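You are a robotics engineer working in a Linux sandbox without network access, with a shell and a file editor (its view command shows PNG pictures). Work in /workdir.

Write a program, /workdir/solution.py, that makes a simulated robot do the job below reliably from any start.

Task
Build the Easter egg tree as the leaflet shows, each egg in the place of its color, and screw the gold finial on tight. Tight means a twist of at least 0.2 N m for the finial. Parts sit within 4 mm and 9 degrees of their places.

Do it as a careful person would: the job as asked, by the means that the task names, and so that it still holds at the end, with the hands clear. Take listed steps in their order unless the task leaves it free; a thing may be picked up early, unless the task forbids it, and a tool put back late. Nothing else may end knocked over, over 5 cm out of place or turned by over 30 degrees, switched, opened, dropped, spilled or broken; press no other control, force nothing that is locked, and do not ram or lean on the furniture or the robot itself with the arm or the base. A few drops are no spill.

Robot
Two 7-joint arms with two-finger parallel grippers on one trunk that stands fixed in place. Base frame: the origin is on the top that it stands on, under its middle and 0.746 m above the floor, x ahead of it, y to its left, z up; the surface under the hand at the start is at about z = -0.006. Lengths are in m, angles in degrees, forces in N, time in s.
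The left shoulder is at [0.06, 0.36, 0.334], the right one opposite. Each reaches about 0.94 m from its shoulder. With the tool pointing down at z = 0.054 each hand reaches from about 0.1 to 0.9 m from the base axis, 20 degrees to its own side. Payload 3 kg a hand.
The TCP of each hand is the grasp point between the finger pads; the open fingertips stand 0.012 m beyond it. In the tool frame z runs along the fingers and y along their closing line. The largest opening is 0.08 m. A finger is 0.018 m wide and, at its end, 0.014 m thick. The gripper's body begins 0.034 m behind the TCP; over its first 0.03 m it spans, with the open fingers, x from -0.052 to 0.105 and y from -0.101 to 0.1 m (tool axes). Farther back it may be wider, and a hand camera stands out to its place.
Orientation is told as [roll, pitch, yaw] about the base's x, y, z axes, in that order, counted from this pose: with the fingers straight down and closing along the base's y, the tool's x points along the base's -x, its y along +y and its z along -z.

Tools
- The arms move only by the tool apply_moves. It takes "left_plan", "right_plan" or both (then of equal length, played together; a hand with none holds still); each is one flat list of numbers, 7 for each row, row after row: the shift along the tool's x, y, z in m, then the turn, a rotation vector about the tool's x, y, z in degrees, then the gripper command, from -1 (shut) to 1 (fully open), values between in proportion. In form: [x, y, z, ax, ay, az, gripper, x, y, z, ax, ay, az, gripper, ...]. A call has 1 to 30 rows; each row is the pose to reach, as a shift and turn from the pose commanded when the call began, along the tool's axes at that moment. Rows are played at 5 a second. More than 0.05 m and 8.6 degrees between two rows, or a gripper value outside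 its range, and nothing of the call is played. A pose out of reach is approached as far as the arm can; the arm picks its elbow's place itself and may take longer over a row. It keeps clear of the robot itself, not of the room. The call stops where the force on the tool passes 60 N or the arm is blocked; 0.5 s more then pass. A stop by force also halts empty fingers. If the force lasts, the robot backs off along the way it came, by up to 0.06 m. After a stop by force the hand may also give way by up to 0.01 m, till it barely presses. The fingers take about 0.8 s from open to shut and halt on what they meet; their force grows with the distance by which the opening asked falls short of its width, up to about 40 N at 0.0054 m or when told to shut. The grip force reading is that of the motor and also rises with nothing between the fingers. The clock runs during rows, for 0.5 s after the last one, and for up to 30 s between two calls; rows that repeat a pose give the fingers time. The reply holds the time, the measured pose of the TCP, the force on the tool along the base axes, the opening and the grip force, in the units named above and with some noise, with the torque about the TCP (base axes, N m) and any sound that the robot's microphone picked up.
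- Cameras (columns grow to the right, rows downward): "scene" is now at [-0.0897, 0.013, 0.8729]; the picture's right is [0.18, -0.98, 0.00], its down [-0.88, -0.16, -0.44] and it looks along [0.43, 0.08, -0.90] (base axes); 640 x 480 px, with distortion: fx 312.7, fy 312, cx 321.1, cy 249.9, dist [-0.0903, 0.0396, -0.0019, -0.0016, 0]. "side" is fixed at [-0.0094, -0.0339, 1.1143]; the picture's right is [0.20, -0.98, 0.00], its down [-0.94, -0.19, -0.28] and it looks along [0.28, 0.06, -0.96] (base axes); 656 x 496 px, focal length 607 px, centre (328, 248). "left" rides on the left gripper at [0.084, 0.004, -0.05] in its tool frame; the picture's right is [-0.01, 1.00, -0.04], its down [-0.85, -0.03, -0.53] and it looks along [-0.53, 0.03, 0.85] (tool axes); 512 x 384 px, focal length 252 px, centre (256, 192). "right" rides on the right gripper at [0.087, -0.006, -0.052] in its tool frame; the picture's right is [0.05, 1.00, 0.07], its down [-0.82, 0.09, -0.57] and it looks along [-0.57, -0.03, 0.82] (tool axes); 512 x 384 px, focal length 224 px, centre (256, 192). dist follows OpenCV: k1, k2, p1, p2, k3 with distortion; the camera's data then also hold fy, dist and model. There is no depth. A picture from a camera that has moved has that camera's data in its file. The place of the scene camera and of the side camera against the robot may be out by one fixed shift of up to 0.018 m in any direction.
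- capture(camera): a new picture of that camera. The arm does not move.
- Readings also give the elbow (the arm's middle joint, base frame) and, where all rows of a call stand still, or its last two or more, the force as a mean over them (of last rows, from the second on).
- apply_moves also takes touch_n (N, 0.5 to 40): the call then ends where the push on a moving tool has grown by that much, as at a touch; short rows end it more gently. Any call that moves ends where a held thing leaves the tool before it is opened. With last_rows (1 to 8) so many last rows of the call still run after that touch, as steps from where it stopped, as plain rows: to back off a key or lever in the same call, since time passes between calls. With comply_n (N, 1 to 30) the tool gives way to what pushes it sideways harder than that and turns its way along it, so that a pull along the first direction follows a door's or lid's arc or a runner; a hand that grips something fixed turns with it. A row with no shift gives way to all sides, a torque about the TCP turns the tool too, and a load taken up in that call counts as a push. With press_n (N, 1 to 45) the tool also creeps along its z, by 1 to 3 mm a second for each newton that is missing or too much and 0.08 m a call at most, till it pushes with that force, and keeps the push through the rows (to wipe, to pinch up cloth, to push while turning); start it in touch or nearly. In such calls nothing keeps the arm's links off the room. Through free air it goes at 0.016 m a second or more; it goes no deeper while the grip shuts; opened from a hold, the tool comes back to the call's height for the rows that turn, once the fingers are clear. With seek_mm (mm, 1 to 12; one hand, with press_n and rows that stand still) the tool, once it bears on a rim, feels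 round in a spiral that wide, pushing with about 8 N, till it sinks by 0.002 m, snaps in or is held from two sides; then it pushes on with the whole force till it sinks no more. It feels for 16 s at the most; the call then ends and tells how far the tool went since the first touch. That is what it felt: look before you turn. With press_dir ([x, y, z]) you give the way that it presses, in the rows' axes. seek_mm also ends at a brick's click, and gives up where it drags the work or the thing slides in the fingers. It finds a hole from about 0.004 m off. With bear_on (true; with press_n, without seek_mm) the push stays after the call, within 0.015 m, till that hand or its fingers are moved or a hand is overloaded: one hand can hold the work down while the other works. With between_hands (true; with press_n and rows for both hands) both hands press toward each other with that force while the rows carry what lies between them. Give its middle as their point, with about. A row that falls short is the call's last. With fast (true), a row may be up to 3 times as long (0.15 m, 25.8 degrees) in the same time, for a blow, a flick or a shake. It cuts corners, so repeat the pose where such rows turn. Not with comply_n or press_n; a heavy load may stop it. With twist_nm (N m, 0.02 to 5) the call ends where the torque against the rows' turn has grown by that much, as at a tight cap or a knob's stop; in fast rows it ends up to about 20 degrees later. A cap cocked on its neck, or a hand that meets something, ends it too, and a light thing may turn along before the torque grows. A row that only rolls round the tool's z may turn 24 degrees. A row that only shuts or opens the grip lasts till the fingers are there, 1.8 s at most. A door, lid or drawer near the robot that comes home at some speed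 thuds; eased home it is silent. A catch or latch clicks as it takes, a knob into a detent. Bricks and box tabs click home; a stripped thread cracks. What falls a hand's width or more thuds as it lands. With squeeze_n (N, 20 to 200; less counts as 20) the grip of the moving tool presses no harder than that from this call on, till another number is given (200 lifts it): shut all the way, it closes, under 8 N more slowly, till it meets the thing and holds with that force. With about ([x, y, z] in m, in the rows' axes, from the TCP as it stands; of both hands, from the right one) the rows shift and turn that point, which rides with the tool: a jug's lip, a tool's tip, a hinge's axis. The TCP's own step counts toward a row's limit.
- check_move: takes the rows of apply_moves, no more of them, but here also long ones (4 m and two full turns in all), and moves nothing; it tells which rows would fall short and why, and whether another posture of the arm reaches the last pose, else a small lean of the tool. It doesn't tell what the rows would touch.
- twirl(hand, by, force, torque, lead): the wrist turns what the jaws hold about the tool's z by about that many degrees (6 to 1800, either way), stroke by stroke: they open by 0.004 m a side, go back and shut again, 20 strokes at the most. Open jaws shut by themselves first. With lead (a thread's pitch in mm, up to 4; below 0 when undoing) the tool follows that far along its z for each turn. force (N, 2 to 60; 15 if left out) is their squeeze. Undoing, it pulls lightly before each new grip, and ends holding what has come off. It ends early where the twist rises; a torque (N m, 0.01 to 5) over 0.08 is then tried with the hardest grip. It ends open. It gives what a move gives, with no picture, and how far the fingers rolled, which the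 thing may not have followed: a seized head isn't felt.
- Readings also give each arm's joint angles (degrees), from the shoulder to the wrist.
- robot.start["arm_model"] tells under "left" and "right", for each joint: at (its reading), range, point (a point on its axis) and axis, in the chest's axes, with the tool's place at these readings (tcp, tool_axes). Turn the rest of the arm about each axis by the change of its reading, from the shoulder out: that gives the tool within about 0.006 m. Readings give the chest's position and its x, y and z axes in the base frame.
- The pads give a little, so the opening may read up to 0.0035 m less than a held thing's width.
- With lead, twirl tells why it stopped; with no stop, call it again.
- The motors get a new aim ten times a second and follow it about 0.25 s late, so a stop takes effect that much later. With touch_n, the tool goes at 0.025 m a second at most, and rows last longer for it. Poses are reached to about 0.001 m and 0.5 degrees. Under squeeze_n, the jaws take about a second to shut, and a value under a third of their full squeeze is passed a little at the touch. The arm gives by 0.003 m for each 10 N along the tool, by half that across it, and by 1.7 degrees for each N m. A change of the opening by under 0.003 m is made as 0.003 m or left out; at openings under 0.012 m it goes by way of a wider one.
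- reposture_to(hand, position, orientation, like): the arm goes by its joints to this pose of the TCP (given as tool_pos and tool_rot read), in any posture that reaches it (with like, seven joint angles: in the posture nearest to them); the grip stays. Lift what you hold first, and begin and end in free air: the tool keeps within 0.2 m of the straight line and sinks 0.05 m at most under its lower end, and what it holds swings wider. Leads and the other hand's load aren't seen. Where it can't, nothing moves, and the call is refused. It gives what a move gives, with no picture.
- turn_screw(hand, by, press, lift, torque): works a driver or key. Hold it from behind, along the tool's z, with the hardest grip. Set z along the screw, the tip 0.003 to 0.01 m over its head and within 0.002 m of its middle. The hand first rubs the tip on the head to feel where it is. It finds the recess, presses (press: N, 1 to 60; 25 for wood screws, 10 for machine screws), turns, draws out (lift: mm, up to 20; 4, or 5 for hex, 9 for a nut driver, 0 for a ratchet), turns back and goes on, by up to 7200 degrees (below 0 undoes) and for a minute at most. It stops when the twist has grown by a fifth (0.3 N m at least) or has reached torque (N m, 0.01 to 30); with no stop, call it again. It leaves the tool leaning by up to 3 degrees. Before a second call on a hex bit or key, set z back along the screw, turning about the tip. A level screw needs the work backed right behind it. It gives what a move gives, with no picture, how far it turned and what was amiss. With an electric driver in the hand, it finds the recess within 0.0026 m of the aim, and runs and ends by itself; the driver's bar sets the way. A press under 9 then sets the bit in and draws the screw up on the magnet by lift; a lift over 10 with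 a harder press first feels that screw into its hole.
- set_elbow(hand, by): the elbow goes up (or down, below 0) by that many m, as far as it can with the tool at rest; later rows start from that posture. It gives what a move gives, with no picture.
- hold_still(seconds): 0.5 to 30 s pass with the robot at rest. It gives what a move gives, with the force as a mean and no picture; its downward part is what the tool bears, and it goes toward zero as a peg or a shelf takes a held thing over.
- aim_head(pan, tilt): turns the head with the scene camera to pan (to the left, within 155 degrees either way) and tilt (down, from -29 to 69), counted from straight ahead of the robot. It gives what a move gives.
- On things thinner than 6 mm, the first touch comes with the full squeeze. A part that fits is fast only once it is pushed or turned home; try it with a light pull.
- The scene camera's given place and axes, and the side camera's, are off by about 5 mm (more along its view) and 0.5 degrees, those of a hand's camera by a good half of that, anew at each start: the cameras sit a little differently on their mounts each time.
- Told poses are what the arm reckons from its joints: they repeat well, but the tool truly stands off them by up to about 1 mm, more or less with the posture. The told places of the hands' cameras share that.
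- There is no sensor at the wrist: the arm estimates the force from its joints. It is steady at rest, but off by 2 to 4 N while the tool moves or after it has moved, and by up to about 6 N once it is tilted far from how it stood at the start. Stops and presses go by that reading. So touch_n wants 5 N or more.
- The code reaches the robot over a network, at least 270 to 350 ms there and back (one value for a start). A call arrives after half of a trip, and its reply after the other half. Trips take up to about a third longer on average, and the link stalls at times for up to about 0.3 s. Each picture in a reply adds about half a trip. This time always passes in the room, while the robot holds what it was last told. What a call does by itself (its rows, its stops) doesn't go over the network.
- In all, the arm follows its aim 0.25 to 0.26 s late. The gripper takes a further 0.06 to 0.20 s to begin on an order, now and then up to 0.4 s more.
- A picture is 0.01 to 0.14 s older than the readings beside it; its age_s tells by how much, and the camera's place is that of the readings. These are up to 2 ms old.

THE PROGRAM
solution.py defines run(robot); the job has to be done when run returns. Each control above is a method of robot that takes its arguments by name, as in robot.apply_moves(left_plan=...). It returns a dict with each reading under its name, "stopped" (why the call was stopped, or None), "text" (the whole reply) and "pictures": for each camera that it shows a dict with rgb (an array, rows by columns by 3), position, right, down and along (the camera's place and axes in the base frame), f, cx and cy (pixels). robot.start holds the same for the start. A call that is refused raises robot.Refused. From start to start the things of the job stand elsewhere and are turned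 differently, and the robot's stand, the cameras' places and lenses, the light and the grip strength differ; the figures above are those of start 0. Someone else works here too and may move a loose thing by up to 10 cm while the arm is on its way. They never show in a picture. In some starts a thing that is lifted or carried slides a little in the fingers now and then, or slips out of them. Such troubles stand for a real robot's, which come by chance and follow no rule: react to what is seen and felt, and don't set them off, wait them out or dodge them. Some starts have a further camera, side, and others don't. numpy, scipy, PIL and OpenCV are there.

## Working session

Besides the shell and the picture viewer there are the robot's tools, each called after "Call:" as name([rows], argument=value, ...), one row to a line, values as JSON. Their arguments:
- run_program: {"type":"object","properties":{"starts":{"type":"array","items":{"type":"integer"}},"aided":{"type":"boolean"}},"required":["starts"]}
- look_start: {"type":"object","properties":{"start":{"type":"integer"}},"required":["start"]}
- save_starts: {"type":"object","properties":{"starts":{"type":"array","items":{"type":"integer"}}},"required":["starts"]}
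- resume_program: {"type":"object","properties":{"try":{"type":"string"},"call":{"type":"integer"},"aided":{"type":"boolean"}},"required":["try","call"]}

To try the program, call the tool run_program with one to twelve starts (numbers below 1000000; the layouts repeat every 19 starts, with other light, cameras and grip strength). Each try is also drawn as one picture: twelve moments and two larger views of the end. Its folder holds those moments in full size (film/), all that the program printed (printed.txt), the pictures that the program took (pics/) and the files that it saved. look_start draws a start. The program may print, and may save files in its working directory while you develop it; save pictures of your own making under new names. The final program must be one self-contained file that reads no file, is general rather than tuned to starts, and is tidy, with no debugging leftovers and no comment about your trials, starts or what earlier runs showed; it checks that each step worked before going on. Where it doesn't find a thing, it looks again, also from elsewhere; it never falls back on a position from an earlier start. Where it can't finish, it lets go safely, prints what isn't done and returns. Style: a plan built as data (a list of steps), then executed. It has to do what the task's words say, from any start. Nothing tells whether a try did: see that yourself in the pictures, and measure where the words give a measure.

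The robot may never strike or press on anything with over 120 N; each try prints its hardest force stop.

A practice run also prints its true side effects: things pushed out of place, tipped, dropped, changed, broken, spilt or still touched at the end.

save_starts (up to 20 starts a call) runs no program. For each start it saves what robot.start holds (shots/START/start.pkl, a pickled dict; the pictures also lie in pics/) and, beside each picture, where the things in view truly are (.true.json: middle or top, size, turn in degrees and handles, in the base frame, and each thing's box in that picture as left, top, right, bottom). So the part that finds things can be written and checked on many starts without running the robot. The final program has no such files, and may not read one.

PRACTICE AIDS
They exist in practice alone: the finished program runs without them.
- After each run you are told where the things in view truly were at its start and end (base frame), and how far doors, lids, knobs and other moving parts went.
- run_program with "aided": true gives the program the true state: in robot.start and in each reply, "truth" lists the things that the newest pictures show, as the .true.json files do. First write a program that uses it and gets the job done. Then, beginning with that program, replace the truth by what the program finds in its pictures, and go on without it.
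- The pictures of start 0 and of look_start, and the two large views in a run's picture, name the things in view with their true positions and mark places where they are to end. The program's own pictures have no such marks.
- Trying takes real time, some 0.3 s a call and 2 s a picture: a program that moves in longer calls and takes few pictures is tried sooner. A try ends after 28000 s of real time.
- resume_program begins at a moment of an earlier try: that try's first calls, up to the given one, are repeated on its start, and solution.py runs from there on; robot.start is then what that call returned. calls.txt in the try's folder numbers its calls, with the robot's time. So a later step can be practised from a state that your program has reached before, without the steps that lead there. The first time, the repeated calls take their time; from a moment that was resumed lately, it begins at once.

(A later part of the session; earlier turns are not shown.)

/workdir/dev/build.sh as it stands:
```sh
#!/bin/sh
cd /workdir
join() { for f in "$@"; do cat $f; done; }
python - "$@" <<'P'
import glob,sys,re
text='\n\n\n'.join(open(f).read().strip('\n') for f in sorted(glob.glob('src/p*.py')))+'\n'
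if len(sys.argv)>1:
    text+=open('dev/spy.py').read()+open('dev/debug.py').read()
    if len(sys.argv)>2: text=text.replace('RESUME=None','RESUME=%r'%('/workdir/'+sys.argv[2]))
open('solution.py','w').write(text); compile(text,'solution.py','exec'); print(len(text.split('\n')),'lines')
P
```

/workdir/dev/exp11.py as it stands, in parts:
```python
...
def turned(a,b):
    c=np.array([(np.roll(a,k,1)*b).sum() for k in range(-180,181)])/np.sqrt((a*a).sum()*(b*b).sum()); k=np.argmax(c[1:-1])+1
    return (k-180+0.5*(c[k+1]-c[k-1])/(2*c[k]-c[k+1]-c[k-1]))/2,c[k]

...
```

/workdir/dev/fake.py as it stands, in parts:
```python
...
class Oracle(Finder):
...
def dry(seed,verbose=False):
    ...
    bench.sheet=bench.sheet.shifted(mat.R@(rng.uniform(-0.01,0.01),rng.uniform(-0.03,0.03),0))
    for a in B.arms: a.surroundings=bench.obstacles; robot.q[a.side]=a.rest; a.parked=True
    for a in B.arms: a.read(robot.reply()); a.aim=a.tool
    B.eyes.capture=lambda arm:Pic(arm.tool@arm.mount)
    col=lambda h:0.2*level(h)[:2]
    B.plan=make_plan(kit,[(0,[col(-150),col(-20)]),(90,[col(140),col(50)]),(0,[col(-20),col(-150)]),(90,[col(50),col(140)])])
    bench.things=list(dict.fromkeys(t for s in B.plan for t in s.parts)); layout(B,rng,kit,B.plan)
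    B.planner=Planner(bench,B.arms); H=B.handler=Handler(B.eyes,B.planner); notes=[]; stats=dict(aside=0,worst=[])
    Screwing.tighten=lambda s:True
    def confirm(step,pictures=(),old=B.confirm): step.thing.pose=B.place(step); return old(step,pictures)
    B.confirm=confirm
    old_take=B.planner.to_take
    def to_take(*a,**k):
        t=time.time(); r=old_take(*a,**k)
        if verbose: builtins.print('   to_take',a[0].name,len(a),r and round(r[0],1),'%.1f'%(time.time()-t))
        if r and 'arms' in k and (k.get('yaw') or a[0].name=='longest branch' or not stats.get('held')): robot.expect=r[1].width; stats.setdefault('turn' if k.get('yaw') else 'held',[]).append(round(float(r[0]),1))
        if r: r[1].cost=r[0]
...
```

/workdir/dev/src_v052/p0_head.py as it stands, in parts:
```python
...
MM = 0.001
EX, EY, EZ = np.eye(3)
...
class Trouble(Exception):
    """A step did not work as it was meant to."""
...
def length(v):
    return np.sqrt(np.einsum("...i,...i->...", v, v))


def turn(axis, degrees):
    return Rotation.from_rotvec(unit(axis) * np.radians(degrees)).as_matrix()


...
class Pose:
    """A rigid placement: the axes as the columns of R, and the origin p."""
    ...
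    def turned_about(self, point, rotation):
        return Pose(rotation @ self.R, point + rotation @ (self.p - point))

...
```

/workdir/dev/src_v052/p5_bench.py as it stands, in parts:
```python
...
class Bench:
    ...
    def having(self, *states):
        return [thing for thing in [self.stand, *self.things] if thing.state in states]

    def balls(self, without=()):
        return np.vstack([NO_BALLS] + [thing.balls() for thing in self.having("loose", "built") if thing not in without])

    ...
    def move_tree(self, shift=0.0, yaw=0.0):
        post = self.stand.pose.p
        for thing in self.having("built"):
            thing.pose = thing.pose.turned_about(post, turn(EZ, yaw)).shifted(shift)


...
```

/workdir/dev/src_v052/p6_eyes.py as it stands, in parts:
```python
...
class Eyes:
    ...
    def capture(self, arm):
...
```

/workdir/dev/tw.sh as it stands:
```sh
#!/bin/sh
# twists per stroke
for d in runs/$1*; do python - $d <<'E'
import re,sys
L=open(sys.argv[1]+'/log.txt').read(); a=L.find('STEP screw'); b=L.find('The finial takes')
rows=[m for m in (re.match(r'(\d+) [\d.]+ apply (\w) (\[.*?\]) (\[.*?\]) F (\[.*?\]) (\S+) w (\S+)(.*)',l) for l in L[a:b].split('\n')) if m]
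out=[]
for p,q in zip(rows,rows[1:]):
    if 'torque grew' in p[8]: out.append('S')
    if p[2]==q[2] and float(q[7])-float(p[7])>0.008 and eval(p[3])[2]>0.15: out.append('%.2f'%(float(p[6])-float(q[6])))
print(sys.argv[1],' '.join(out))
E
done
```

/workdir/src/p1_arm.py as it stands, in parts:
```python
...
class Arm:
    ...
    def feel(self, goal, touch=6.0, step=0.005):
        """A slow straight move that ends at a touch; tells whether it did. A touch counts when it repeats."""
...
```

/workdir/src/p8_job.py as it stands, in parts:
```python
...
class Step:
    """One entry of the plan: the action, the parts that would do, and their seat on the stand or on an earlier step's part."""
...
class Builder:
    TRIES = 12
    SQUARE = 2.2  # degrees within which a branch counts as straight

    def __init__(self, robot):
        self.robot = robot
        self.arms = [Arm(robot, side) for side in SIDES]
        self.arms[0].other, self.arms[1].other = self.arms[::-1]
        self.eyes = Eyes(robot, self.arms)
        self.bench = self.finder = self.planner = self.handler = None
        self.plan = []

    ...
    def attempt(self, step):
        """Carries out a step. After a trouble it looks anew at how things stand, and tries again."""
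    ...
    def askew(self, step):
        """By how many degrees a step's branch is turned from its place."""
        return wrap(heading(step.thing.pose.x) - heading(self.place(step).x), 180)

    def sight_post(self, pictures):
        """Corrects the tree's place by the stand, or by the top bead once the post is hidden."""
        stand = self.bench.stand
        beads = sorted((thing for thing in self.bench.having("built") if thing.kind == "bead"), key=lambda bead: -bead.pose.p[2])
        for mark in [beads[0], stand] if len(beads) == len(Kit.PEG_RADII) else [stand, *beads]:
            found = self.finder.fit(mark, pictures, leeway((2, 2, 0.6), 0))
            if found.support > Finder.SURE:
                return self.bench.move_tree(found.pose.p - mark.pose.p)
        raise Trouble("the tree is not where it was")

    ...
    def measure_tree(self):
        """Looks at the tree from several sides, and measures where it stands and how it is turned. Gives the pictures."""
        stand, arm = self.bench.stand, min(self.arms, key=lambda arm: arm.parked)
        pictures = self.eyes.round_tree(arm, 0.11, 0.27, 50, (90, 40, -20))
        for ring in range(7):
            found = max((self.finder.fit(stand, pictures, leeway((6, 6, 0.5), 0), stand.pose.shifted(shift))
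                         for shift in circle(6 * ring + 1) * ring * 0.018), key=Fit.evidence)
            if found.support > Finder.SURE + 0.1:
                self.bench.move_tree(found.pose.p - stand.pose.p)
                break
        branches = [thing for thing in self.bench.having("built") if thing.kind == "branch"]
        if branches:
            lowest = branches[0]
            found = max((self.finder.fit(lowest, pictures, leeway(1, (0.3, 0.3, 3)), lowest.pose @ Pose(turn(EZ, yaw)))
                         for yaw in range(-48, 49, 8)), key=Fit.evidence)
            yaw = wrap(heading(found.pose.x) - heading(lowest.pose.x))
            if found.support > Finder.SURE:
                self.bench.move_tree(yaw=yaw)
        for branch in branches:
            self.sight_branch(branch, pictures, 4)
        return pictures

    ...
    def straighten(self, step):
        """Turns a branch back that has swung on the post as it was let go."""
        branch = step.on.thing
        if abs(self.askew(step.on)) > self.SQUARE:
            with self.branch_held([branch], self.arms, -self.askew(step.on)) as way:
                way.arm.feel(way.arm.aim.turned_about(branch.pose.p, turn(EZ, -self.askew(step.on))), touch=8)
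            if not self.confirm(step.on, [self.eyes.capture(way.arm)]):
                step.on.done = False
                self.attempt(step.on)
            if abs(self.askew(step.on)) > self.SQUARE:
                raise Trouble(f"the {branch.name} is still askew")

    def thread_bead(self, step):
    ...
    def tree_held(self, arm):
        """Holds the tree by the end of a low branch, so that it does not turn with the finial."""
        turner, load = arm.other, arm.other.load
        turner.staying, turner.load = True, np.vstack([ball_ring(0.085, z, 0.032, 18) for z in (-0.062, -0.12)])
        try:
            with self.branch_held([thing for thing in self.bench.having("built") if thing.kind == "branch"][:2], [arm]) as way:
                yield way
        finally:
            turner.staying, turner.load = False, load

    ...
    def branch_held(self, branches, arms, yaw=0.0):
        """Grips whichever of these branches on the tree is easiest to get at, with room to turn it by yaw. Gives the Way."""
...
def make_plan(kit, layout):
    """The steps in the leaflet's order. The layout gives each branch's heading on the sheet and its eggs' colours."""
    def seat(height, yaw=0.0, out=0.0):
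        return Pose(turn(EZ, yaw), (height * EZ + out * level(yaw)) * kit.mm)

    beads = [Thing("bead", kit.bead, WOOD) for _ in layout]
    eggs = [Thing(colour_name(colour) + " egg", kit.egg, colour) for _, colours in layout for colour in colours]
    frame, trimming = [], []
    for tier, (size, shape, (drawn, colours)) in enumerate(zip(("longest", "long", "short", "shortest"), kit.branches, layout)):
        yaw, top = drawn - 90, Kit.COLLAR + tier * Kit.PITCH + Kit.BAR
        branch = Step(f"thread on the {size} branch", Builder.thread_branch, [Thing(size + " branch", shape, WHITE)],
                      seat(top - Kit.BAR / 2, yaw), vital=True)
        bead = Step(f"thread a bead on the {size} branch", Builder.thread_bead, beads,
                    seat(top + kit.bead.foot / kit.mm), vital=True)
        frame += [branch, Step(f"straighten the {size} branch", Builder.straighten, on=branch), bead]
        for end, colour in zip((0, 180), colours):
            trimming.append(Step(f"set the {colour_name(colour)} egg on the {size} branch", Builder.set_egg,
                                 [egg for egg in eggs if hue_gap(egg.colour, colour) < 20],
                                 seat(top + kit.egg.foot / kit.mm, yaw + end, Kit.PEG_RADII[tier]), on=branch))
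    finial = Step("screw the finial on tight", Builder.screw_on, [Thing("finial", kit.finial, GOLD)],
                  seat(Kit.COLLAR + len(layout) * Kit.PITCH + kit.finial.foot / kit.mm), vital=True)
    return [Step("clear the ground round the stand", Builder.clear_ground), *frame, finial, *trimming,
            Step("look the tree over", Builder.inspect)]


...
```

```bash
cd /workdir && cat > dev/e_tmp.py <<'E'
from dev.ed import sub
sub('''    SQUARE = 2.2  # degrees within which a branch counts as straight
''','''    SQUARE = 2 * MM  # how far the pegs of a straight branch may be from their places
''')
sub('''    def sight_post(self, pictures):''','''    def straight(self, step):
        return abs(np.radians(self.askew(step))) * step.thing.shape.peg[0] < self.SQUARE

    def sight_post(self, pictures):''')
sub('''        """Looks at the tree from several sides, and measures where it stands and how it is turned. Gives the pictures."""
        stand, arm = self.bench.stand, min(self.arms, key=lambda arm: arm.parked)
''','''        """Looks at the tree from several sides, and measures where it stands and how it is turned. Gives the pictures.

        The round stand is taken to have turned with the branches only if it has slid, or if the finial clamps them to it.
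        """
        stand, before, arm = self.bench.stand, self.bench.stand.pose, min(self.arms, key=lambda arm: arm.parked)
''')
sub('''        branches = [thing for thing in self.bench.having("built") if thing.kind == "branch"]
        if branches:
''','''        if branches := self.bench.built("branch"):
''')
sub('''                self.bench.move_tree(yaw=yaw)
''','''                self.bench.move_tree(yaw=yaw)
        if length(stand.pose.p - before.p) < 3 * MM and not self.bench.built("finial"):
            stand.pose.R = before.R
''')
sub('''        beads = sorted((thing for thing in self.bench.having("built") if thing.kind == "bead"), key=lambda bead: -bead.pose.p[2])
''','''        beads = self.bench.built("bead")[::-1]
''')
sub('''self.branch_held([thing for thing in self.bench.having("built") if thing.kind == "branch"][:2], [arm])''','''self.branch_held(self.bench.built("branch")[:2], [arm])''')
sub('''    def balls(self, without=()):
''','''    def built(self, kind):
        """The things of one kind on the tree, from the lowest up."""
        return sorted((thing for thing in self.having("built") if thing.kind == kind), key=lambda thing: thing.pose.p[2])

    def balls(self, without=()):
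''')
sub('''        """Turns a branch back that has swung on the post as it was let go."""
        branch = step.on.thing
        if abs(self.askew(step.on)) > self.SQUARE:
            with self.branch_held([branch], self.arms, -self.askew(step.on)) as way:
                way.arm.feel(way.arm.aim.turned_about(branch.pose.p, turn(EZ, -self.askew(step.on))), touch=8)
            if not self.confirm(step.on, [self.eyes.capture(way.arm)]):
                step.on.done = False
                self.attempt(step.on)
            if abs(self.askew(step.on)) > self.SQUARE:
                raise Trouble(f"the {branch.name} is still askew")
''','''        """Turns a branch back that has swung on the post."""
        branch, yaw = step.on.thing, -self.askew(step.on)
        if not self.straight(step.on):
            with self.branch_held([branch], self.arms, yaw) as way:
                way.arm.feel(way.arm.aim.turned_about(branch.pose.p, turn(EZ, yaw)), touch=8)
                branch.pose = branch.pose @ Pose(turn(EZ, yaw))
            if not self.confirm(step.on, self.measure_tree()):
                step.on.done = False
                self.attempt(step.on)
            if not self.straight(step.on):
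                raise Trouble(f"the {branch.name} is still askew")
''')
sub('''    frame, trimming = [], []
''','''    frame, squaring, trimming = [], [Step("look how the branches stand", lambda builder, _: builder.measure_tree())], []
''')
sub('''Builder.straighten, on=branch), bead]
''','''Builder.straighten, on=branch), bead]
        squaring.append(Step(f"keep the {size} branch straight", Builder.straighten, on=branch))
''')
sub('''*frame, finial, *trimming,''','''*frame, *squaring, finial, *trimming,''')
E
python -m dev.e_tmp && sed -n 60,140p dev/fake.py; cat dev/spy.py
```

```text
    def confirm(step,pictures=(),old=B.confirm): step.thing.pose=B.place(step); return old(step,pictures)
    B.confirm=confirm
    old_take=B.planner.to_take
    def to_take(*a,**k):
        t=time.time(); r=old_take(*a,**k)
        if verbose: builtins.print('   to_take',a[0].name,len(a),r and round(r[0],1),'%.1f'%(time.time()-t))
        if r and 'arms' in k and (k.get('yaw') or a[0].name=='longest branch' or not stats.get('held')): robot.expect=r[1].width; stats.setdefault('turn' if k.get('yaw') else 'held',[]).append(round(float(r[0]),1))
        if r: r[1].cost=r[0]
        return r
    B.planner.to_take=to_take
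    def take(thing,way,*a,old=H.take,**k): robot.expect=way.width; stats['worst']+=[(thing.kind[0],round(float(way.cost),1))]*int(way.cost>6); return old(thing,way,*a,**k)
    def put_down(goal,old=H.put_down):
        B.finder.goal=goal; stats['aside']+=1
        if verbose: builtins.print('  aside',H.thing.name,goal.pose.p,goal.rigid)
        return old(goal)
    H.take,H.put_down=take,put_down
    def grope(s):
        t=time.time(); r=GROPE(s); stats.setdefault('grope',[]).append((r and len(r),round(time.time()-t))); return r
    Route.by_groping=grope
    globals_=Builder.attempt.__globals__; globals_['print']=lambda *a:(notes.append(' '.join(map(str,a))),sys.exc_info()[0] in (None,Trouble) or traceback.print_exc()); B.TRIES=2
    t0=time.time(); moved=rng.integers(1,22)
    for k,step in enumerate(B.plan):
        if verbose: builtins.print(step.text,'%.0f'%(time.time()-t0))
        if k==moved:
            t=rng.choice([t for t in bench.having('loose') if t.kind!='branch']); scatter(B,rng,t,t.pose.p,0.1,0.7 if t.kind!='bead' else 0.2)
        if step.action is Builder.straighten: step.on.thing.pose=step.on.thing.pose@Pose(turn(EZ,rng.choice([-1,1])*rng.uniform(3,12)))
        if not B.attempt(step):
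            notes.append(str([(t.name,np.round(bench.stand.pose.local(t.pose.p),3).tolist(),round(heading(t.pose.z)),t.upright) for t in step.parts if t.state!='built']))
            if step.vital: break
    B.finish()
    builtins.print(seed,'%.0fs'%(time.time()-t0),'calls',robot.n,'short',robot.short,stats,list(dict.fromkeys(n[:170] for n in notes if 'is built' not in n and 'Not done' not in n)),flush=True)
    return B
GROPE=Route.by_groping
MATS=[(0.32,0.40),(-0.02,0.11),(-0.008,0.012),(-8,8)]
if __name__=='__main__':
    if len(sys.argv)==2: dry(int(sys.argv[1]),True)
    else:
        for s in range(int(sys.argv[1]),int(sys.argv[2])): dry(s)

import pickle,time
LOGF=open('log.txt','w',buffering=1)
def log(*a): LOGF.write(' '.join(map(str,a))+'\n')
class Spy:
    def __init__(s,r): s.r=r; s.start=r.start; s.Refused=r.Refused; s.truth=r.start.get('truth') or []; s.n=0; s.shots=[]; s.last=r.start; s.tag=''; s.wall=0
    def __getattr__(s,name):
        def f(**k):
            t0=time.time()
            try: r=getattr(s.r,name)(**k)
            except s.Refused as e: log('REFUSED',name,e,{a:(np.round(b,3).tolist() if not isinstance(b,str) else b) for a,b in k.items()}); raise
            s.wall+=time.time()-t0; s.n+=1
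            if r.get('truth'): s.truth=r['truth']
            side=k.get('hand') or ('left' if 'left_plan' in k else 'right')
            if name=='reposture_to' and r['stopped']: log('WANTED',np.round(k['like']))
            if name=='capture':
                c=k['camera']; s.shots.append(dict(tag=s.tag,n=s.n,cam=c,data=r['pictures'][c],width=s.last.get(c+'_grip_width'),truth=r.get('truth'))); log(s.n,'capture',c,'#%d'%(len(s.shots)-1))
            elif 't' in r:
                s.last=r
                log(s.n,r['t'],name[:5],side[0],r[side+'_tool_pos'],r[side+'_tool_rot'],'F',r[side+'_contact_force'],r[side+'_wrist_torque'][2],'w',r[side+'_grip_width'],np.round(r[side+'_joint angles']).astype(int).tolist() if name[0]=='r' else '',['touch' if 'changed by as much' in l else l[:150] for l in r['text'].split('\n') if not l.startswith(('left_','right_','chest','head','t:','left joints','right joints','stops so'))] or '')
            else: log(s.n,name,r['text'][:200])
            return r
        return f
```

```bash
cd /workdir && sed -i 's/Screwing.tighten=lambda s:True/Screwing.tighten=lambda s,slack:True/' dev/fake.py && cat dev/st.py && dev/build.sh debug && awk 'length>130{print FILENAME": "FNR}' src/*.py; (OMP_NUM_THREADS=1 timeout 500 python -m dev.fake 0 4 & OMP_NUM_THREADS=1 timeout 500 python -m dev.fake 4 8; wait)
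```

```text
"""load a saved Builder state offline"""
import pickle,time,glob,sys,os
for f in sorted(glob.glob('/workdir/src/p*.py')): exec(compile(open(f).read(),f,'exec'))
np.set_printoptions(suppress=True,linewidth=200,precision=3)
def load_state(path):
    class U(pickle.Unpickler):
        def persistent_load(s,n): return eval(n,globals())
    B=U(open('/workdir/runs/'+path,'rb')).load()
    for a in B.arms: a.failures=getattr(a,"failures",[]); a.bite=getattr(a,"bite",a.width)
    return B
def shots(run): return pickle.load(open('/workdir/runs/%s/shots.pkl'%run,'rb'))['shots']
class Rb: pass
def shot(B,s):
    rb=Rb(); B.eyes.robot=rb; rb.capture=lambda camera:{'pictures':{camera:s['data']}}
    a=B.arms[SIDES.index(s['cam'])]; a.width=s['width']; p=B.eyes.capture(a); p.truth=s['truth']; p.tool=a.tool; return p
2598 lines
4 62s calls 465 short 0 {'aside': 3, 'worst': [('f', 6.6), ('e', 7.5)], 'turn': [1.5, 1.5, 2.0, 1.3, 3.2, 4.1, 2.2, 1.3], 'held': [4.8]} []
0 113s calls 502 short 0 {'aside': 5, 'worst': [('f', 7.0), ('e', 8.7)], 'grope': [(2, 0), (3, 6), (8, 3), (6, 6)], 'turn': [1.7, 1.2, 1.7, 1.4, 3.2, 4.2, 2.4, 1.1], 'held': [4.9]} []
5 69s calls 503 short 0 {'aside': 4, 'worst': [], 'turn': [1.8, 1.2, 1.6, 1.0, 3.3, 4.7, 2.3, 1.3], 'grope': [(2, 0)], 'held': [5.0]} []
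1 186s calls 463 short 0 {'aside': 3, 'worst': [('f', 7.8), ('e', 6.3)], 'grope': [(3, 0), (3, 0)], 'turn': [1.4, 1.8, 2.0, 1.4, 3.8, 4.2, 2.0, 1.4], 'held': [5.7]} []
6 209s calls 528 short 0 {'aside': 6, 'worst': [('f', 6.3), ('e', 8.4)], 'turn': [1.7, 1.2, 1.6, 1.3, 3.4, 4.0, 2.2, 1.3], 'grope': [(2, 0), (6, 1), (2, 1)], 'held': [4.4]} []
2 80s calls 457 short 0 {'aside': 2, 'worst': [('e', 6.7)], 'grope': [(3, 0)], 'turn': [1.4, 1.2, 2.0, 0.9, 3.3, 3.8, 2.1, 1.0], 'held': [6.4]} []
7 64s calls 473 short 0 {'aside': 4, 'worst': [], 'grope': [(3, 1), (2, 0)], 'turn': [1.5, 1.2, 1.7, 1.0, 2.8, 3.9, 2.2, 1.3], 'held': [3.2]} ['To set the green egg on the shortest branch: the green egg cannot be taken as it seems to lie.', "To set the green egg on the shortest branch: 'Pic' object has no attribute 'rgb'.", "[('green egg', [-0.303, -0.395, 0.008], -33, np.False_)]", "To look the tree over: 'Pic' object has no attribute 'rgb'.", '[]']
3 57s calls 483 short 0 {'aside': 4, 'worst': [('f', 7.3)], 'turn': [1.7, 1.2, 1.8, 1.4, 3.0, 3.0, 2.2, 1.0], 'held': [5.7], 'grope': [(4, 1)]} []Traceback (most recent call last):
  File "/workdir/src/p8_job.py", line 53, in attempt
    self.eyes.search()
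    ~~~~~~~~~~~~~~~~^^
  File "/workdir/src/p6_eyes.py", line 176, in search
    if pictures and self.finder.find_lost(pictures, (16, 28, 42)):
                    ~~~~~~~~~~~~~~~~~~~~~^^^^^^^^^^^^^^^^^^^^^^^^
  File "/workdir/src/p5_bench.py", line 244, in find_lost
    spots.append(self.round_spots(pictures, height))
                 ~~~~~~~~~~~~~~~~^^^^^^^^^^^^^^^^^^
  File "/workdir/src/p5_bench.py", line 171, in round_spots
    score = roundness(pictures, centres, radius)
  File "/workdir/src/p2_picture.py", line 88, in roundness
    grain, uv, local = edge_grain(picture), picture.project(centres), picture.pose.local(centres)
                       ~~~~~~~~~~^^^^^^^^^
  File "/workdir/src/p2_picture.py", line 76, in edge_grain
    rgb = cv2.GaussianBlur(picture.rgb / picture.white, (0, 0), 0.7)
                           ^^^^^^^^^^^
AttributeError: 'Pic' object has no attribute 'rgb'
Traceback (most recent call last):
  File "/workdir/src/p8_job.py", line 53, in attempt
    self.eyes.search()
    ~~~~~~~~~~~~~~~~^^
  File "/workdir/src/p6_eyes.py", line 176, in search
    if pictures and self.finder.find_lost(pictures, (16, 28, 42)):
                    ~~~~~~~~~~~~~~~~~~~~~^^^^^^^^^^^^^^^^^^^^^^^^
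  File "/workdir/src/p5_bench.py", line 244, in find_lost
    spots.append(self.round_spots(pictures, height))
                 ~~~~~~~~~~~~~~~~^^^^^^^^^^^^^^^^^^
  File "/workdir/src/p5_bench.py", line 171, in round_spots
    score = roundness(pictures, centres, radius)
  File "/workdir/src/p2_picture.py", line 88, in roundness
    grain, uv, local = edge_grain(picture), picture.project(centres), picture.pose.local(centres)
                       ~~~~~~~~~~^^^^^^^^^
  File "/workdir/src/p2_picture.py", line 76, in edge_grain
    rgb = cv2.GaussianBlur(picture.rgb / picture.white, (0, 0), 0.7)
                           ^^^^^^^^^^^
AttributeError: 'Pic' object has no attribute 'rgb'
Traceback (most recent call last):
  File "/workdir/src/p8_job.py", line 53, in attempt
    self.eyes.search()
    ~~~~~~~~~~~~~~~~^^
  File "/workdir/src/p6_eyes.py", line 176, in search
    if pictures and self.finder.find_lost(pictures, (16, 28, 42)):
                    ~~~~~~~~~~~~~~~~~~~~~^^^^^^^^^^^^^^^^^^^^^^^^
  File "/workdir/src/p5_bench.py", line 244, in find_lost
    spots.append(self.round_spots(pictures, height))
                 ~~~~~~~~~~~~~~~~^^^^^^^^^^^^^^^^^^
  File "/workdir/src/p5_bench.py", line 171, in round_spots
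    score = roundness(pictures, centres, radius)
  File "/workdir/src/p2_picture.py", line 88, in roundness
    grain, uv, local = edge_grain(picture), picture.project(centres), picture.pose.local(centres)
                       ~~~~~~~~~~^^^^^^^^^
  File "/workdir/src/p2_picture.py", line 76, in edge_grain
    rgb = cv2.GaussianBlur(picture.rgb / picture.white, (0, 0), 0.7)
                           ^^^^^^^^^^^
AttributeError: 'Pic' object has no attribute 'rgb'
```

Call:
run_program(starts=[10,16,18,36], aided=true)

```text
start 10: the program ran to its end; ended at 1489 s after 873 calls; force stops 0; side effects: none; picture: runs/065_start10/film.png
truly, at the start (base frame, m): longest branch middle [0.42, 0.244, 0.028], turned 89.0 degrees; spacer bead middle [0.231, 0.216, 0.013], turned 146.0 degrees; pink peg egg middle [0.383, -0.329, 0.028], turned -18.0 degrees; blue peg egg middle [0.518, -0.32, 0.02], turned 126.0 degrees; long branch middle [0.521, 0.219, 0.028], turned -102.0 degrees; spacer bead middle [0.148, -0.058, 0.013], turned 150.0 degrees; yellow peg egg middle [0.545, -0.099, 0.018], turned 93.0 degrees; green peg egg middle [0.47, -0.405, 0.02], turned -25.0 degrees; short branch middle [0.359, 0.245, 0.028], turned -90.0 degrees; spacer bead middle [0.486, -0.228, 0.02], turned -165.0 degrees; blue peg egg middle [0.343, -0.229, 0.028], turned -119.0 degrees; pink peg egg middle [0.333, -0.147, 0.028], turned -55.0 degrees; shortest branch middle [0.462, 0.236, 0.028], turned -95.0 degrees; spacer bead middle [0.215, 0.158, 0.013], turned 89.0 degrees; green peg egg middle [0.242, -0.005, 0.028], turned -17.0 degrees; yellow peg egg middle [0.306, -0.394, 0.02], turned 133.0 degrees
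truly, at the end (base frame, m): longest branch middle [0.413, 0.015, 0.061], turned 83.0 degrees; spacer bead middle [0.413, 0.016, 0.109], turned -29.0 degrees; pink peg egg middle [0.403, -0.053, 0.151], turned -77.0 degrees; blue peg egg middle [0.424, 0.085, 0.151], turned -137.0 degrees; long branch middle [0.414, 0.015, 0.096], turned 172.0 degrees; spacer bead middle [0.413, 0.016, 0.144], turned 16.0 degrees; yellow peg egg middle [0.464, 0.007, 0.186], turned -119.0 degrees; green peg egg middle [0.509, 0.002, 0.116], turned 49.0 degrees; short branch middle [0.413, 0.016, 0.131], turned -98.0 degrees; spacer bead middle [0.413, 0.016, 0.074], turned -149.0 degrees; blue peg egg middle [0.398, -0.1, 0.081], turned 179.0 degrees; pink peg egg middle [0.428, 0.131, 0.081], turned -161.0 degrees; shortest branch middle [0.413, 0.016, 0.166], turned 170.0 degrees; spacer bead middle [0.413, 0.016, 0.179], turned 140.0 degrees; green peg egg middle [0.362, 0.025, 0.186], turned -2.0 degrees; yellow peg egg middle [0.319, 0.028, 0.116], turned -93.0 degrees
To thread on the long branch: the part has left the left hand.
To screw the finial on tight: the finial is not where it was.
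The finial takes 0.90 N m after 6.3 turns.
The tree is built and its finial is tight.
wall 1972 robot 1811 calls 873 rss 388

start 16: the program ran to its end; ended at 1414 s after 808 calls; force stops 0; side effects: none; picture: runs/065_start16/film.png
truly, at the start (base frame, m): longest branch middle [0.37, 0.221, 0.027], turned -96.0 degrees; spacer bead middle [0.173, -0.026, 0.013], turned 26.0 degrees; pink peg egg middle [0.505, 0.027, 0.027], turned -101.0 degrees; blue peg egg middle [0.322, -0.37, 0.027], turned 133.0 degrees; long branch middle [0.479, 0.229, 0.027], turned 95.0 degrees; spacer bead middle [0.317, -0.186, 0.02], turned -139.0 degrees; yellow peg egg middle [0.195, -0.182, 0.027], turned 79.0 degrees; green peg egg middle [0.371, -0.4, 0.027], turned -50.0 degrees; short branch middle [0.296, 0.234, 0.027], turned 76.0 degrees; spacer bead middle [0.333, -0.316, 0.02], turned 7.0 degrees; blue peg egg middle [0.36, -0.44, 0.02], turned 6.0 degrees; pink peg egg middle [0.545, -0.306, 0.013], turned 94.0 degrees; shortest branch middle [0.415, 0.209, 0.027], turned 81.0 degrees; spacer bead middle [0.131, -0.131, 0.012], turned 71.0 degrees; green peg egg middle [0.239, -0.149, 0.027], turned -95.0 degrees; yellow peg egg middle [0.534, -0.406, 0.013], turned -76.0 degrees
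truly, at the end (base frame, m): longest branch middle [0.385, -0.017, 0.063], turned -95.0 degrees; spacer bead middle [0.384, -0.018, 0.076], turned 82.0 degrees; pink peg egg middle [0.396, 0.106, 0.084], turned 49.0 degrees; blue peg egg middle [0.392, 0.056, 0.159], turned 178.0 degrees; long branch middle [0.384, -0.018, 0.1], turned -5.0 degrees; spacer bead middle [0.384, -0.019, 0.114], turned -47.0 degrees; yellow peg egg middle [0.282, -0.009, 0.122], turned -71.0 degrees; green peg egg middle [0.485, -0.027, 0.122], turned -21.0 degrees; short branch middle [0.384, -0.019, 0.137], turned 84.0 degrees; spacer bead middle [0.384, -0.018, 0.188], turned -141.0 degrees; blue peg egg middle [0.374, -0.14, 0.084], turned 21.0 degrees; pink peg egg middle [0.376, -0.092, 0.159], turned 176.0 degrees; shortest branch middle [0.384, -0.019, 0.174], turned -7.0 degrees; spacer bead middle [0.383, -0.019, 0.151], turned 24.0 degrees; green peg egg middle [0.329, -0.012, 0.196], turned -125.0 degrees; yellow peg egg middle [0.438, -0.025, 0.196], turned 41.0 degrees
To clear the ground round the stand: the finial is not where it was.
The finial takes 0.58 N m after 5.8 turns.
The tree is built and its finial is tight.
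wall 2015 robot 1818 calls 808 rss 521

start 18: the program ran to its end; ended at 1482 s after 846 calls; force stops 0; side effects: none; picture: runs/065_start18/film.png
truly, at the start (base frame, m): longest branch middle [0.338, 0.284, 0.023], turned 84.0 degrees; spacer bead middle [0.147, 0.208, 0.008], turned -166.0 degrees; pink peg egg middle [0.187, -0.144, 0.023], turned 29.0 degrees; blue peg egg middle [0.276, -0.364, 0.015], turned 37.0 degrees; long branch middle [0.46, 0.277, 0.023], turned 78.0 degrees; spacer bead middle [0.441, -0.045, 0.015], turned -135.0 degrees; yellow peg egg middle [0.421, -0.246, 0.023], turned -121.0 degrees; green peg egg middle [0.271, -0.082, 0.023], turned -117.0 degrees; short branch middle [0.254, 0.289, 0.019], turned 57.0 degrees; spacer bead middle [0.142, 0.08, 0.008], turned 145.0 degrees; blue peg egg middle [0.273, -0.221, 0.023], turned 115.0 degrees; pink peg egg middle [0.365, -0.161, 0.023], turned 107.0 degrees; shortest branch middle [0.381, 0.285, 0.023], turned -99.0 degrees; spacer bead middle [0.125, 0.019, 0.008], turned -80.0 degrees; green peg egg middle [0.268, -0.286, 0.023], turned -95.0 degrees; yellow peg egg middle [0.45, -0.385, 0.009], turned -157.0 degrees
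truly, at the end (base frame, m): longest branch middle [0.351, 0.047, 0.057], turned 82.0 degrees; spacer bead middle [0.351, 0.046, 0.141], turned -134.0 degrees; pink peg egg middle [0.368, 0.164, 0.077], turned 74.0 degrees; blue peg egg middle [0.364, 0.117, 0.149], turned -39.0 degrees; long branch middle [0.351, 0.047, 0.093], turned -9.0 degrees; spacer bead middle [0.351, 0.046, 0.07], turned -42.0 degrees; yellow peg egg middle [0.254, 0.061, 0.113], turned 89.0 degrees; green peg egg middle [0.299, 0.057, 0.185], turned -163.0 degrees; short branch middle [0.351, 0.046, 0.128], turned 80.0 degrees; spacer bead middle [0.35, 0.046, 0.177], turned 138.0 degrees; blue peg egg middle [0.333, -0.071, 0.077], turned 22.0 degrees; pink peg egg middle [0.338, -0.025, 0.149], turned 63.0 degrees; shortest branch middle [0.351, 0.046, 0.164], turned -12.0 degrees; spacer bead middle [0.351, 0.046, 0.106], turned -58.0 degrees; green peg egg middle [0.448, 0.032, 0.113], turned -95.0 degrees; yellow peg egg middle [0.403, 0.036, 0.185], turned 63.0 degrees
To clear the ground round the stand: something nearby is not where it was.
To thread a bead on the longest branch: the part has left the left hand.
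The finial takes 0.70 N m after 5.6 turns.
The tree is built and its finial is tight.
wall 1913 robot 1744 calls 846 rss 423

start 36: the program ran to its end; ended at 1289 s after 781 calls; force stops 0; side effects: none; picture: runs/065_start36/film.png
truly, at the start (base frame, m): longest branch middle [0.39, 0.215, 0.02], turned 73.0 degrees; spacer bead middle [0.166, 0.209, 0.005], turned -171.0 degrees; pink peg egg middle [0.398, -0.441, 0.013], turned 95.0 degrees; blue peg egg middle [0.297, -0.431, 0.013], turned 106.0 degrees; long branch middle [0.522, 0.204, 0.02], turned 74.0 degrees; spacer bead middle [0.175, 0.028, 0.005], turned 175.0 degrees; yellow peg egg middle [0.32, -0.246, 0.02], turned -36.0 degrees; green peg egg middle [0.334, -0.317, 0.02], turned -130.0 degrees; short branch middle [0.321, 0.229, 0.02], turned -92.0 degrees; spacer bead middle [0.399, -0.205, 0.013], turned -11.0 degrees; blue peg egg middle [0.494, -0.453, 0.013], turned 53.0 degrees; pink peg egg middle [0.49, -0.2, 0.02], turned 43.0 degrees; shortest branch middle [0.443, 0.21, 0.02], turned 85.0 degrees; spacer bead middle [0.168, 0.133, 0.006], turned -15.0 degrees; green peg egg middle [0.231, -0.036, 0.02], turned -118.0 degrees; yellow peg egg middle [0.379, -0.328, 0.02], turned 163.0 degrees
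truly, at the end (base frame, m): longest branch middle [0.4, -0.027, 0.055], turned 85.0 degrees; spacer bead middle [0.399, -0.026, 0.142], turned -109.0 degrees; pink peg egg middle [0.409, 0.096, 0.076], turned 156.0 degrees; blue peg egg middle [0.407, 0.047, 0.15], turned 46.0 degrees; long branch middle [0.4, -0.026, 0.092], turned 175.0 degrees; spacer bead middle [0.4, -0.027, 0.069], turned -117.0 degrees; yellow peg egg middle [0.454, -0.033, 0.187], turned 173.0 degrees; green peg egg middle [0.345, -0.02, 0.187], turned 5.0 degrees; short branch middle [0.399, -0.027, 0.129], turned -96.0 degrees; spacer bead middle [0.4, -0.027, 0.105], turned 153.0 degrees; blue peg egg middle [0.39, -0.148, 0.076], turned -66.0 degrees; pink peg egg middle [0.392, -0.1, 0.15], turned 149.0 degrees; shortest branch middle [0.4, -0.027, 0.165], turned -7.0 degrees; spacer bead middle [0.399, -0.027, 0.179], turned -87.0 degrees; green peg egg middle [0.5, -0.035, 0.113], turned 123.0 degrees; yellow peg egg middle [0.3, -0.017, 0.113], turned -47.0 degrees
The finial takes 0.77 N m after 5.8 turns.
The tree is built and its finial is tight.
wall 1736 robot 1594 calls 781 rss 387
```

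```bash
cd /workdir; dev/tw.sh 065; python -m dev.g3 065_start10 065_start16 065_start18 065_start36; for r in runs/065*; do echo $r; grep -h "^scale" $r/log.txt; grep -h "==== done.*\(straight\|thread on\)" $r/log.txt | cut -c1-140; done
```

```text
runs/065_start10 0.00 0.05 -0.02 S 0.01 0.03 0.03 S -0.04 S 0.06 0.07 0.00 S 0.24 0.26 0.32 0.47 0.56 0.58 0.54 0.62 0.90 1.05
runs/065_start16 -0.01 0.00 0.05 -0.04 -0.01 S 0.01 0.05 0.25 0.10 S 0.23 0.23 0.35 0.38 0.53 0.43 0.64 0.58 0.44
runs/065_start18 0.00 -0.01 0.11 -0.03 0.00 -0.01 S 0.09 S 0.14 S 0.29 0.35 0.40 0.40 0.51 0.53 0.70 0.73
runs/065_start36 0.01 0.06 -0.07 -0.03 -0.02 0.06 -0.03 S 0.14 S 0.29 0.32 0.38 0.50 0.41 0.54 0.64 0.65 0.80 0.77
runs/065_start10
scale 0.9220931729695989 stand [412.6, 14.1, 7.9] -6.562367029595402 105s
==== done thread on the longest branch 40s ERR [-0.4, -0.1, -0.1] tilt 0/0 yaw -96.2/84.0
==== done straighten the longest branch 0s 
==== done thread on the long branch 65s ERR [-1.5, 0.3, 0.2] tilt 0/0 yaw -6.6/173.0
==== done straighten the long branch 0s 
==== done thread on the short branch 39s ERR [0.6, 1.5, -0.3] tilt 0/0 yaw -96.8/-97.0
==== done straighten the short branch 0s 
==== done thread on the shortest branch 42s ERR [-1.2, -0.5, -0.1] tilt 0/0 yaw -6.9/173.0
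==== done straighten the shortest branch 0s 
==== done keep the longest branch straight 0s 
==== done keep the long branch straight 0s 
==== done keep the short branch straight 0s 
==== done keep the shortest branch straight 0s 
runs/065_start16
scale 0.9793562083933949 stand [384.3, -21.7, 5.7] -4.73518664434564 105s
==== done thread on the longest branch 48s ERR [-0.4, 0.3, -1.8] tilt 0/0 yaw -94.7/-95.0
==== done straighten the longest branch 0s 
==== done thread on the long branch 42s ERR [-1.2, 0.1, -0.7] tilt 0/0 yaw -4.6/-5.0
==== done straighten the long branch 0s 
==== done thread on the short branch 39s ERR [-0.3, 1.1, -0.7] tilt 0/0 yaw -94.9/85.0
==== done straighten the short branch 0s 
==== done thread on the shortest branch 40s ERR [-0.5, -0.1, -0.2] tilt 0/0 yaw -4.7/-5.0
==== done straighten the shortest branch 0s 
==== done keep the longest branch straight 0s 
==== done keep the long branch straight 0s 
==== done keep the short branch straight 0s 
==== done keep the shortest branch straight 0s 
runs/065_start18
scale 0.9409366432632889 stand [346.3, 50.7, 1.8] -6.034971615280444 103s
==== done thread on the longest branch 51s ERR [-0.9, 0.4, -1.4] tilt 0/0 yaw -96.0/84.0
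==== done straighten the longest branch 0s 
==== done thread on the long branch 40s ERR [-2.5, 0.1, -1.6] tilt 0/0 yaw -6.1/-6.0
==== done straighten the long branch 0s 
==== done thread on the short branch 37s ERR [-0.2, -1.2, -0.1] tilt 0/0 yaw -96.3/84.0
==== done straighten the short branch 0s 
==== done thread on the shortest branch 49s ERR [1.2, -0.4, -0.6] tilt 0/0 yaw -5.8/-6.0
==== done straighten the shortest branch 0s 
==== done keep the longest branch straight 0s 
==== done keep the long branch straight 0s 
==== done keep the short branch straight 0s 
==== done keep the shortest branch straight 0s 
runs/065_start36
scale 0.965845268610526 stand [397.6, -23.3, -0.6] -4.974591797204302 104s
==== done thread on the longest branch 44s ERR [0.1, -0.0, -0.0] tilt 0/0 yaw -94.6/85.0
==== done straighten the longest branch 0s 
==== done thread on the long branch 39s ERR [1.7, 1.2, -0.5] tilt 0/0 yaw -5.0/175.0
==== done straighten the long branch 0s 
==== done thread on the short branch 46s ERR [-0.5, -0.9, -0.2] tilt 0/0 yaw -95.2/-95.0
==== done straighten the short branch 0s 
==== done thread on the shortest branch 38s ERR [-1.5, 1.2, 0.6] tilt 0/0 yaw -4.9/-5.0
==== done straighten the shortest branch 0s 
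==== done keep the longest branch straight 0s 
==== done keep the long branch straight 0s 
==== done keep the short branch straight 0s 
==== done keep the shortest branch straight 0s Traceback (most recent call last):
  File "<frozen runpy>", line 203, in _run_module_as_main
  File "<frozen runpy>", line 88, in _run_code
  File "/workdir/dev/g3.py", line 13, in <module>
    S=[s for s in shots(run) if s['cam']!='scene']; N=states(run); B=load_state('%s/state_%d.pkl'%(run,N[0])); bench=B.bench; mat=heading(bench.mat.x)
                                                                     ~~~~~~~~~~^^^^^^^^^^^^^^^^^^^^^^^^^^^^^^
  File "/workdir/dev/st.py", line 8, in load_state
    B=U(open('/workdir/runs/'+path,'rb')).load()
  File "/workdir/dev/st.py", line 7, in persistent_load
    def persistent_load(s,n): return eval(n,globals())
                                     ~~~~^^^^^^^^^^^^^
  File "<string>", line 1
    make_plan.<locals>.<lambda>
              ^
SyntaxError: invalid syntax
```

```bash
cd /workdir && sed -i 's/def persistent_load(s,n): return eval(n,globals())/def persistent_load(s,n): return None if "<" in n else eval(n,globals())/' dev/st.py && (python -m dev.g3 065_start10 065_start16 & python -m dev.g3 065_start18 065_start36; wait); cat dev/exp10.py | head -40
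```

```text
065_start18 L/R -0.3(0.25) t1 -0.2(0.34) t2 -1.5(0.03) t34 -0.0(0.27) fin -6.8(0.09) after -6.4(0.19) eggs -5.8(0.23) end -7.2(0.16)
065_start10 L/R -0.1(0.41) t1 0.1(0.50) t2 0.1(0.30) t34 0.0(0.28) fin 0.1(0.20) after -0.6(0.26) eggs -2.1(0.23) end -1.0(0.24)
065_start16 L/R -81.1(0.09) t1 0.0(0.28) t2 0.1(0.07) t34 -0.3(0.16) fin 0.4(0.08) after -0.5(0.09) eggs -0.8(0.17) end -3.2(0.10)
065_start36 L/R -0.6(0.25) t1 0.7(0.30) t2 0.1(0.25) t34 0.6(0.27) fin 3.5(0.19) after -0.3(0.22) eggs 0.6(0.16) end -0.4(0.28)
def polar(bench,at):
    mm=bench.kit.mm; r=np.arange(24,69,0.7); c=circle(720)
    return at+(r[:,None,None]*c+np.interp(r,(16.8,70.9),(34,23.4))[:,None,None]*EZ)*mm
def grain(bench,P,at):
    pts=polar(bench,at); tot=np.zeros(pts.shape[:2]); W=tot.copy()
    for p in P:
        uv=p.project(pts); rgb=p.sample(uv); d=length(pts-p.pose.p); steep=(p.pose.p[2]-pts[...,2])/d
        ok=p.sees(uv)&(rgb[...,2]<0.55*rgb[...,0])&(rgb[...,1]<0.72*rgb[...,0])&(steep>0.45)&(d<0.4)&(rgb[...,0]>25)
        ok=cv2.erode(cv2.medianBlur(ok.astype(np.uint8),5),np.ones((7,11),np.uint8)).astype(np.float32)
        if ok.sum()<500: continue
        g=np.log(rgb[...,0]+rgb[...,1]+5); blur=lambda x,s:cv2.GaussianBlur(x,(0,0),s*1.6,sigmaY=s)
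        h=np.clip(g-blur(g*ok,3)/(blur(ok,3)+1e-6),-0.06,0.06); w=ok*(steep*0.25/d)**2
        tot+=h*w; W+=w
    return tot/(W+0.5)
def turned(a,b):
    c=np.array([(np.roll(a,k,1)*b).sum() for k in range(-180,181)])/np.sqrt((a*a).sum()*(b*b).sum()); k=np.argmax(c[1:-1])+1
    return (k-180+0.5*(c[k+1]-c[k-1])/(2*c[k]-c[k+1]-c[k-1]))/2,c[k]
def run(robot):
    robot=SPY[0]=Spy(robot); d='/workdir/runs/%s/'%SRC; B=load_state(d+'state_%d.pkl'%STATE); bench=B.bench; P=[]
    class Rb: pass
    for s in pickle.load(open(d+'shots.pkl','rb'))['shots'][1:46]:
        rb=B.eyes.robot=Rb(); rb.capture=lambda camera:{'pictures':{camera:s['data']}}; a=B.arms[SIDES.index(s['cam'])]; a.width=s['width']; P.append(B.eyes.capture(a))
    ref=grain(bench,P,bench.stand.pose.p); del P
    for o in [B,B.eyes,*B.arms]: o.robot=robot
    r=robot.hold_still(seconds=0.5)
    for a in B.arms: a.read(r); a.aim=a.tool; a.grip=0; a.parked=False
    H,T=sorted(B.arms,key=lambda a:a.tool.p[2]); br=[t for t in bench.having('built') if t.kind=='branch']
    before=[wrap(heading(t.pose.x)-heading(bench.mat.x),90) for t in br]; p0=bench.stand.pose.p
    st=[s for s in B.plan if s.action is Builder.screw_on][0]; f=st.parts[0]; f.pose,f.state=B.place(st),'built'
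    S=Screwing(T,T.tool.p); S.turned=0
    experiment(S,T,H)
    T.open_to(0.042); T.move(T.aim.shifted(0.06*EZ)); H.open_to(0.032); H.move(H.aim.shifted(0.002*EZ+0.055*unit(-H.aim.z*(1,1,0.02))))
    T.staying=True; H.park(); T.staying=False
    P=B.measure_tree()+B.eyes.round_tree(T,0.03,0.26,55,(45,-45,100))
    a,c=turned(ref,grain(bench,P,bench.stand.pose.p)); a3=turned(ref,grain(bench,P[:3],bench.stand.pose.p))
    after=[wrap(heading(t.pose.x)-heading(bench.mat.x),90) for t in br]
    print('turned',round(S.turned),'stand %.1f (%.2f)'%(a,c),np.round(a3,2),'branches moved',np.round(np.subtract(after,before),1),'rel',np.round(np.subtract(after,before)-a,1),_f(bench.stand.pose.p-p0))
def spin(S,T,degrees,rate,twist):
    start,before=T.aim,T.q[6]; shares=np.linspace(0,1,int(np.ceil(degrees/rate))+1)[1:]
    stop=T.play([start.turned_about(S.centre,turn(start.z,k*degrees)).shifted(k*degrees*S.LEAD*start.z) for k in shares],twist_nm=twist)
```

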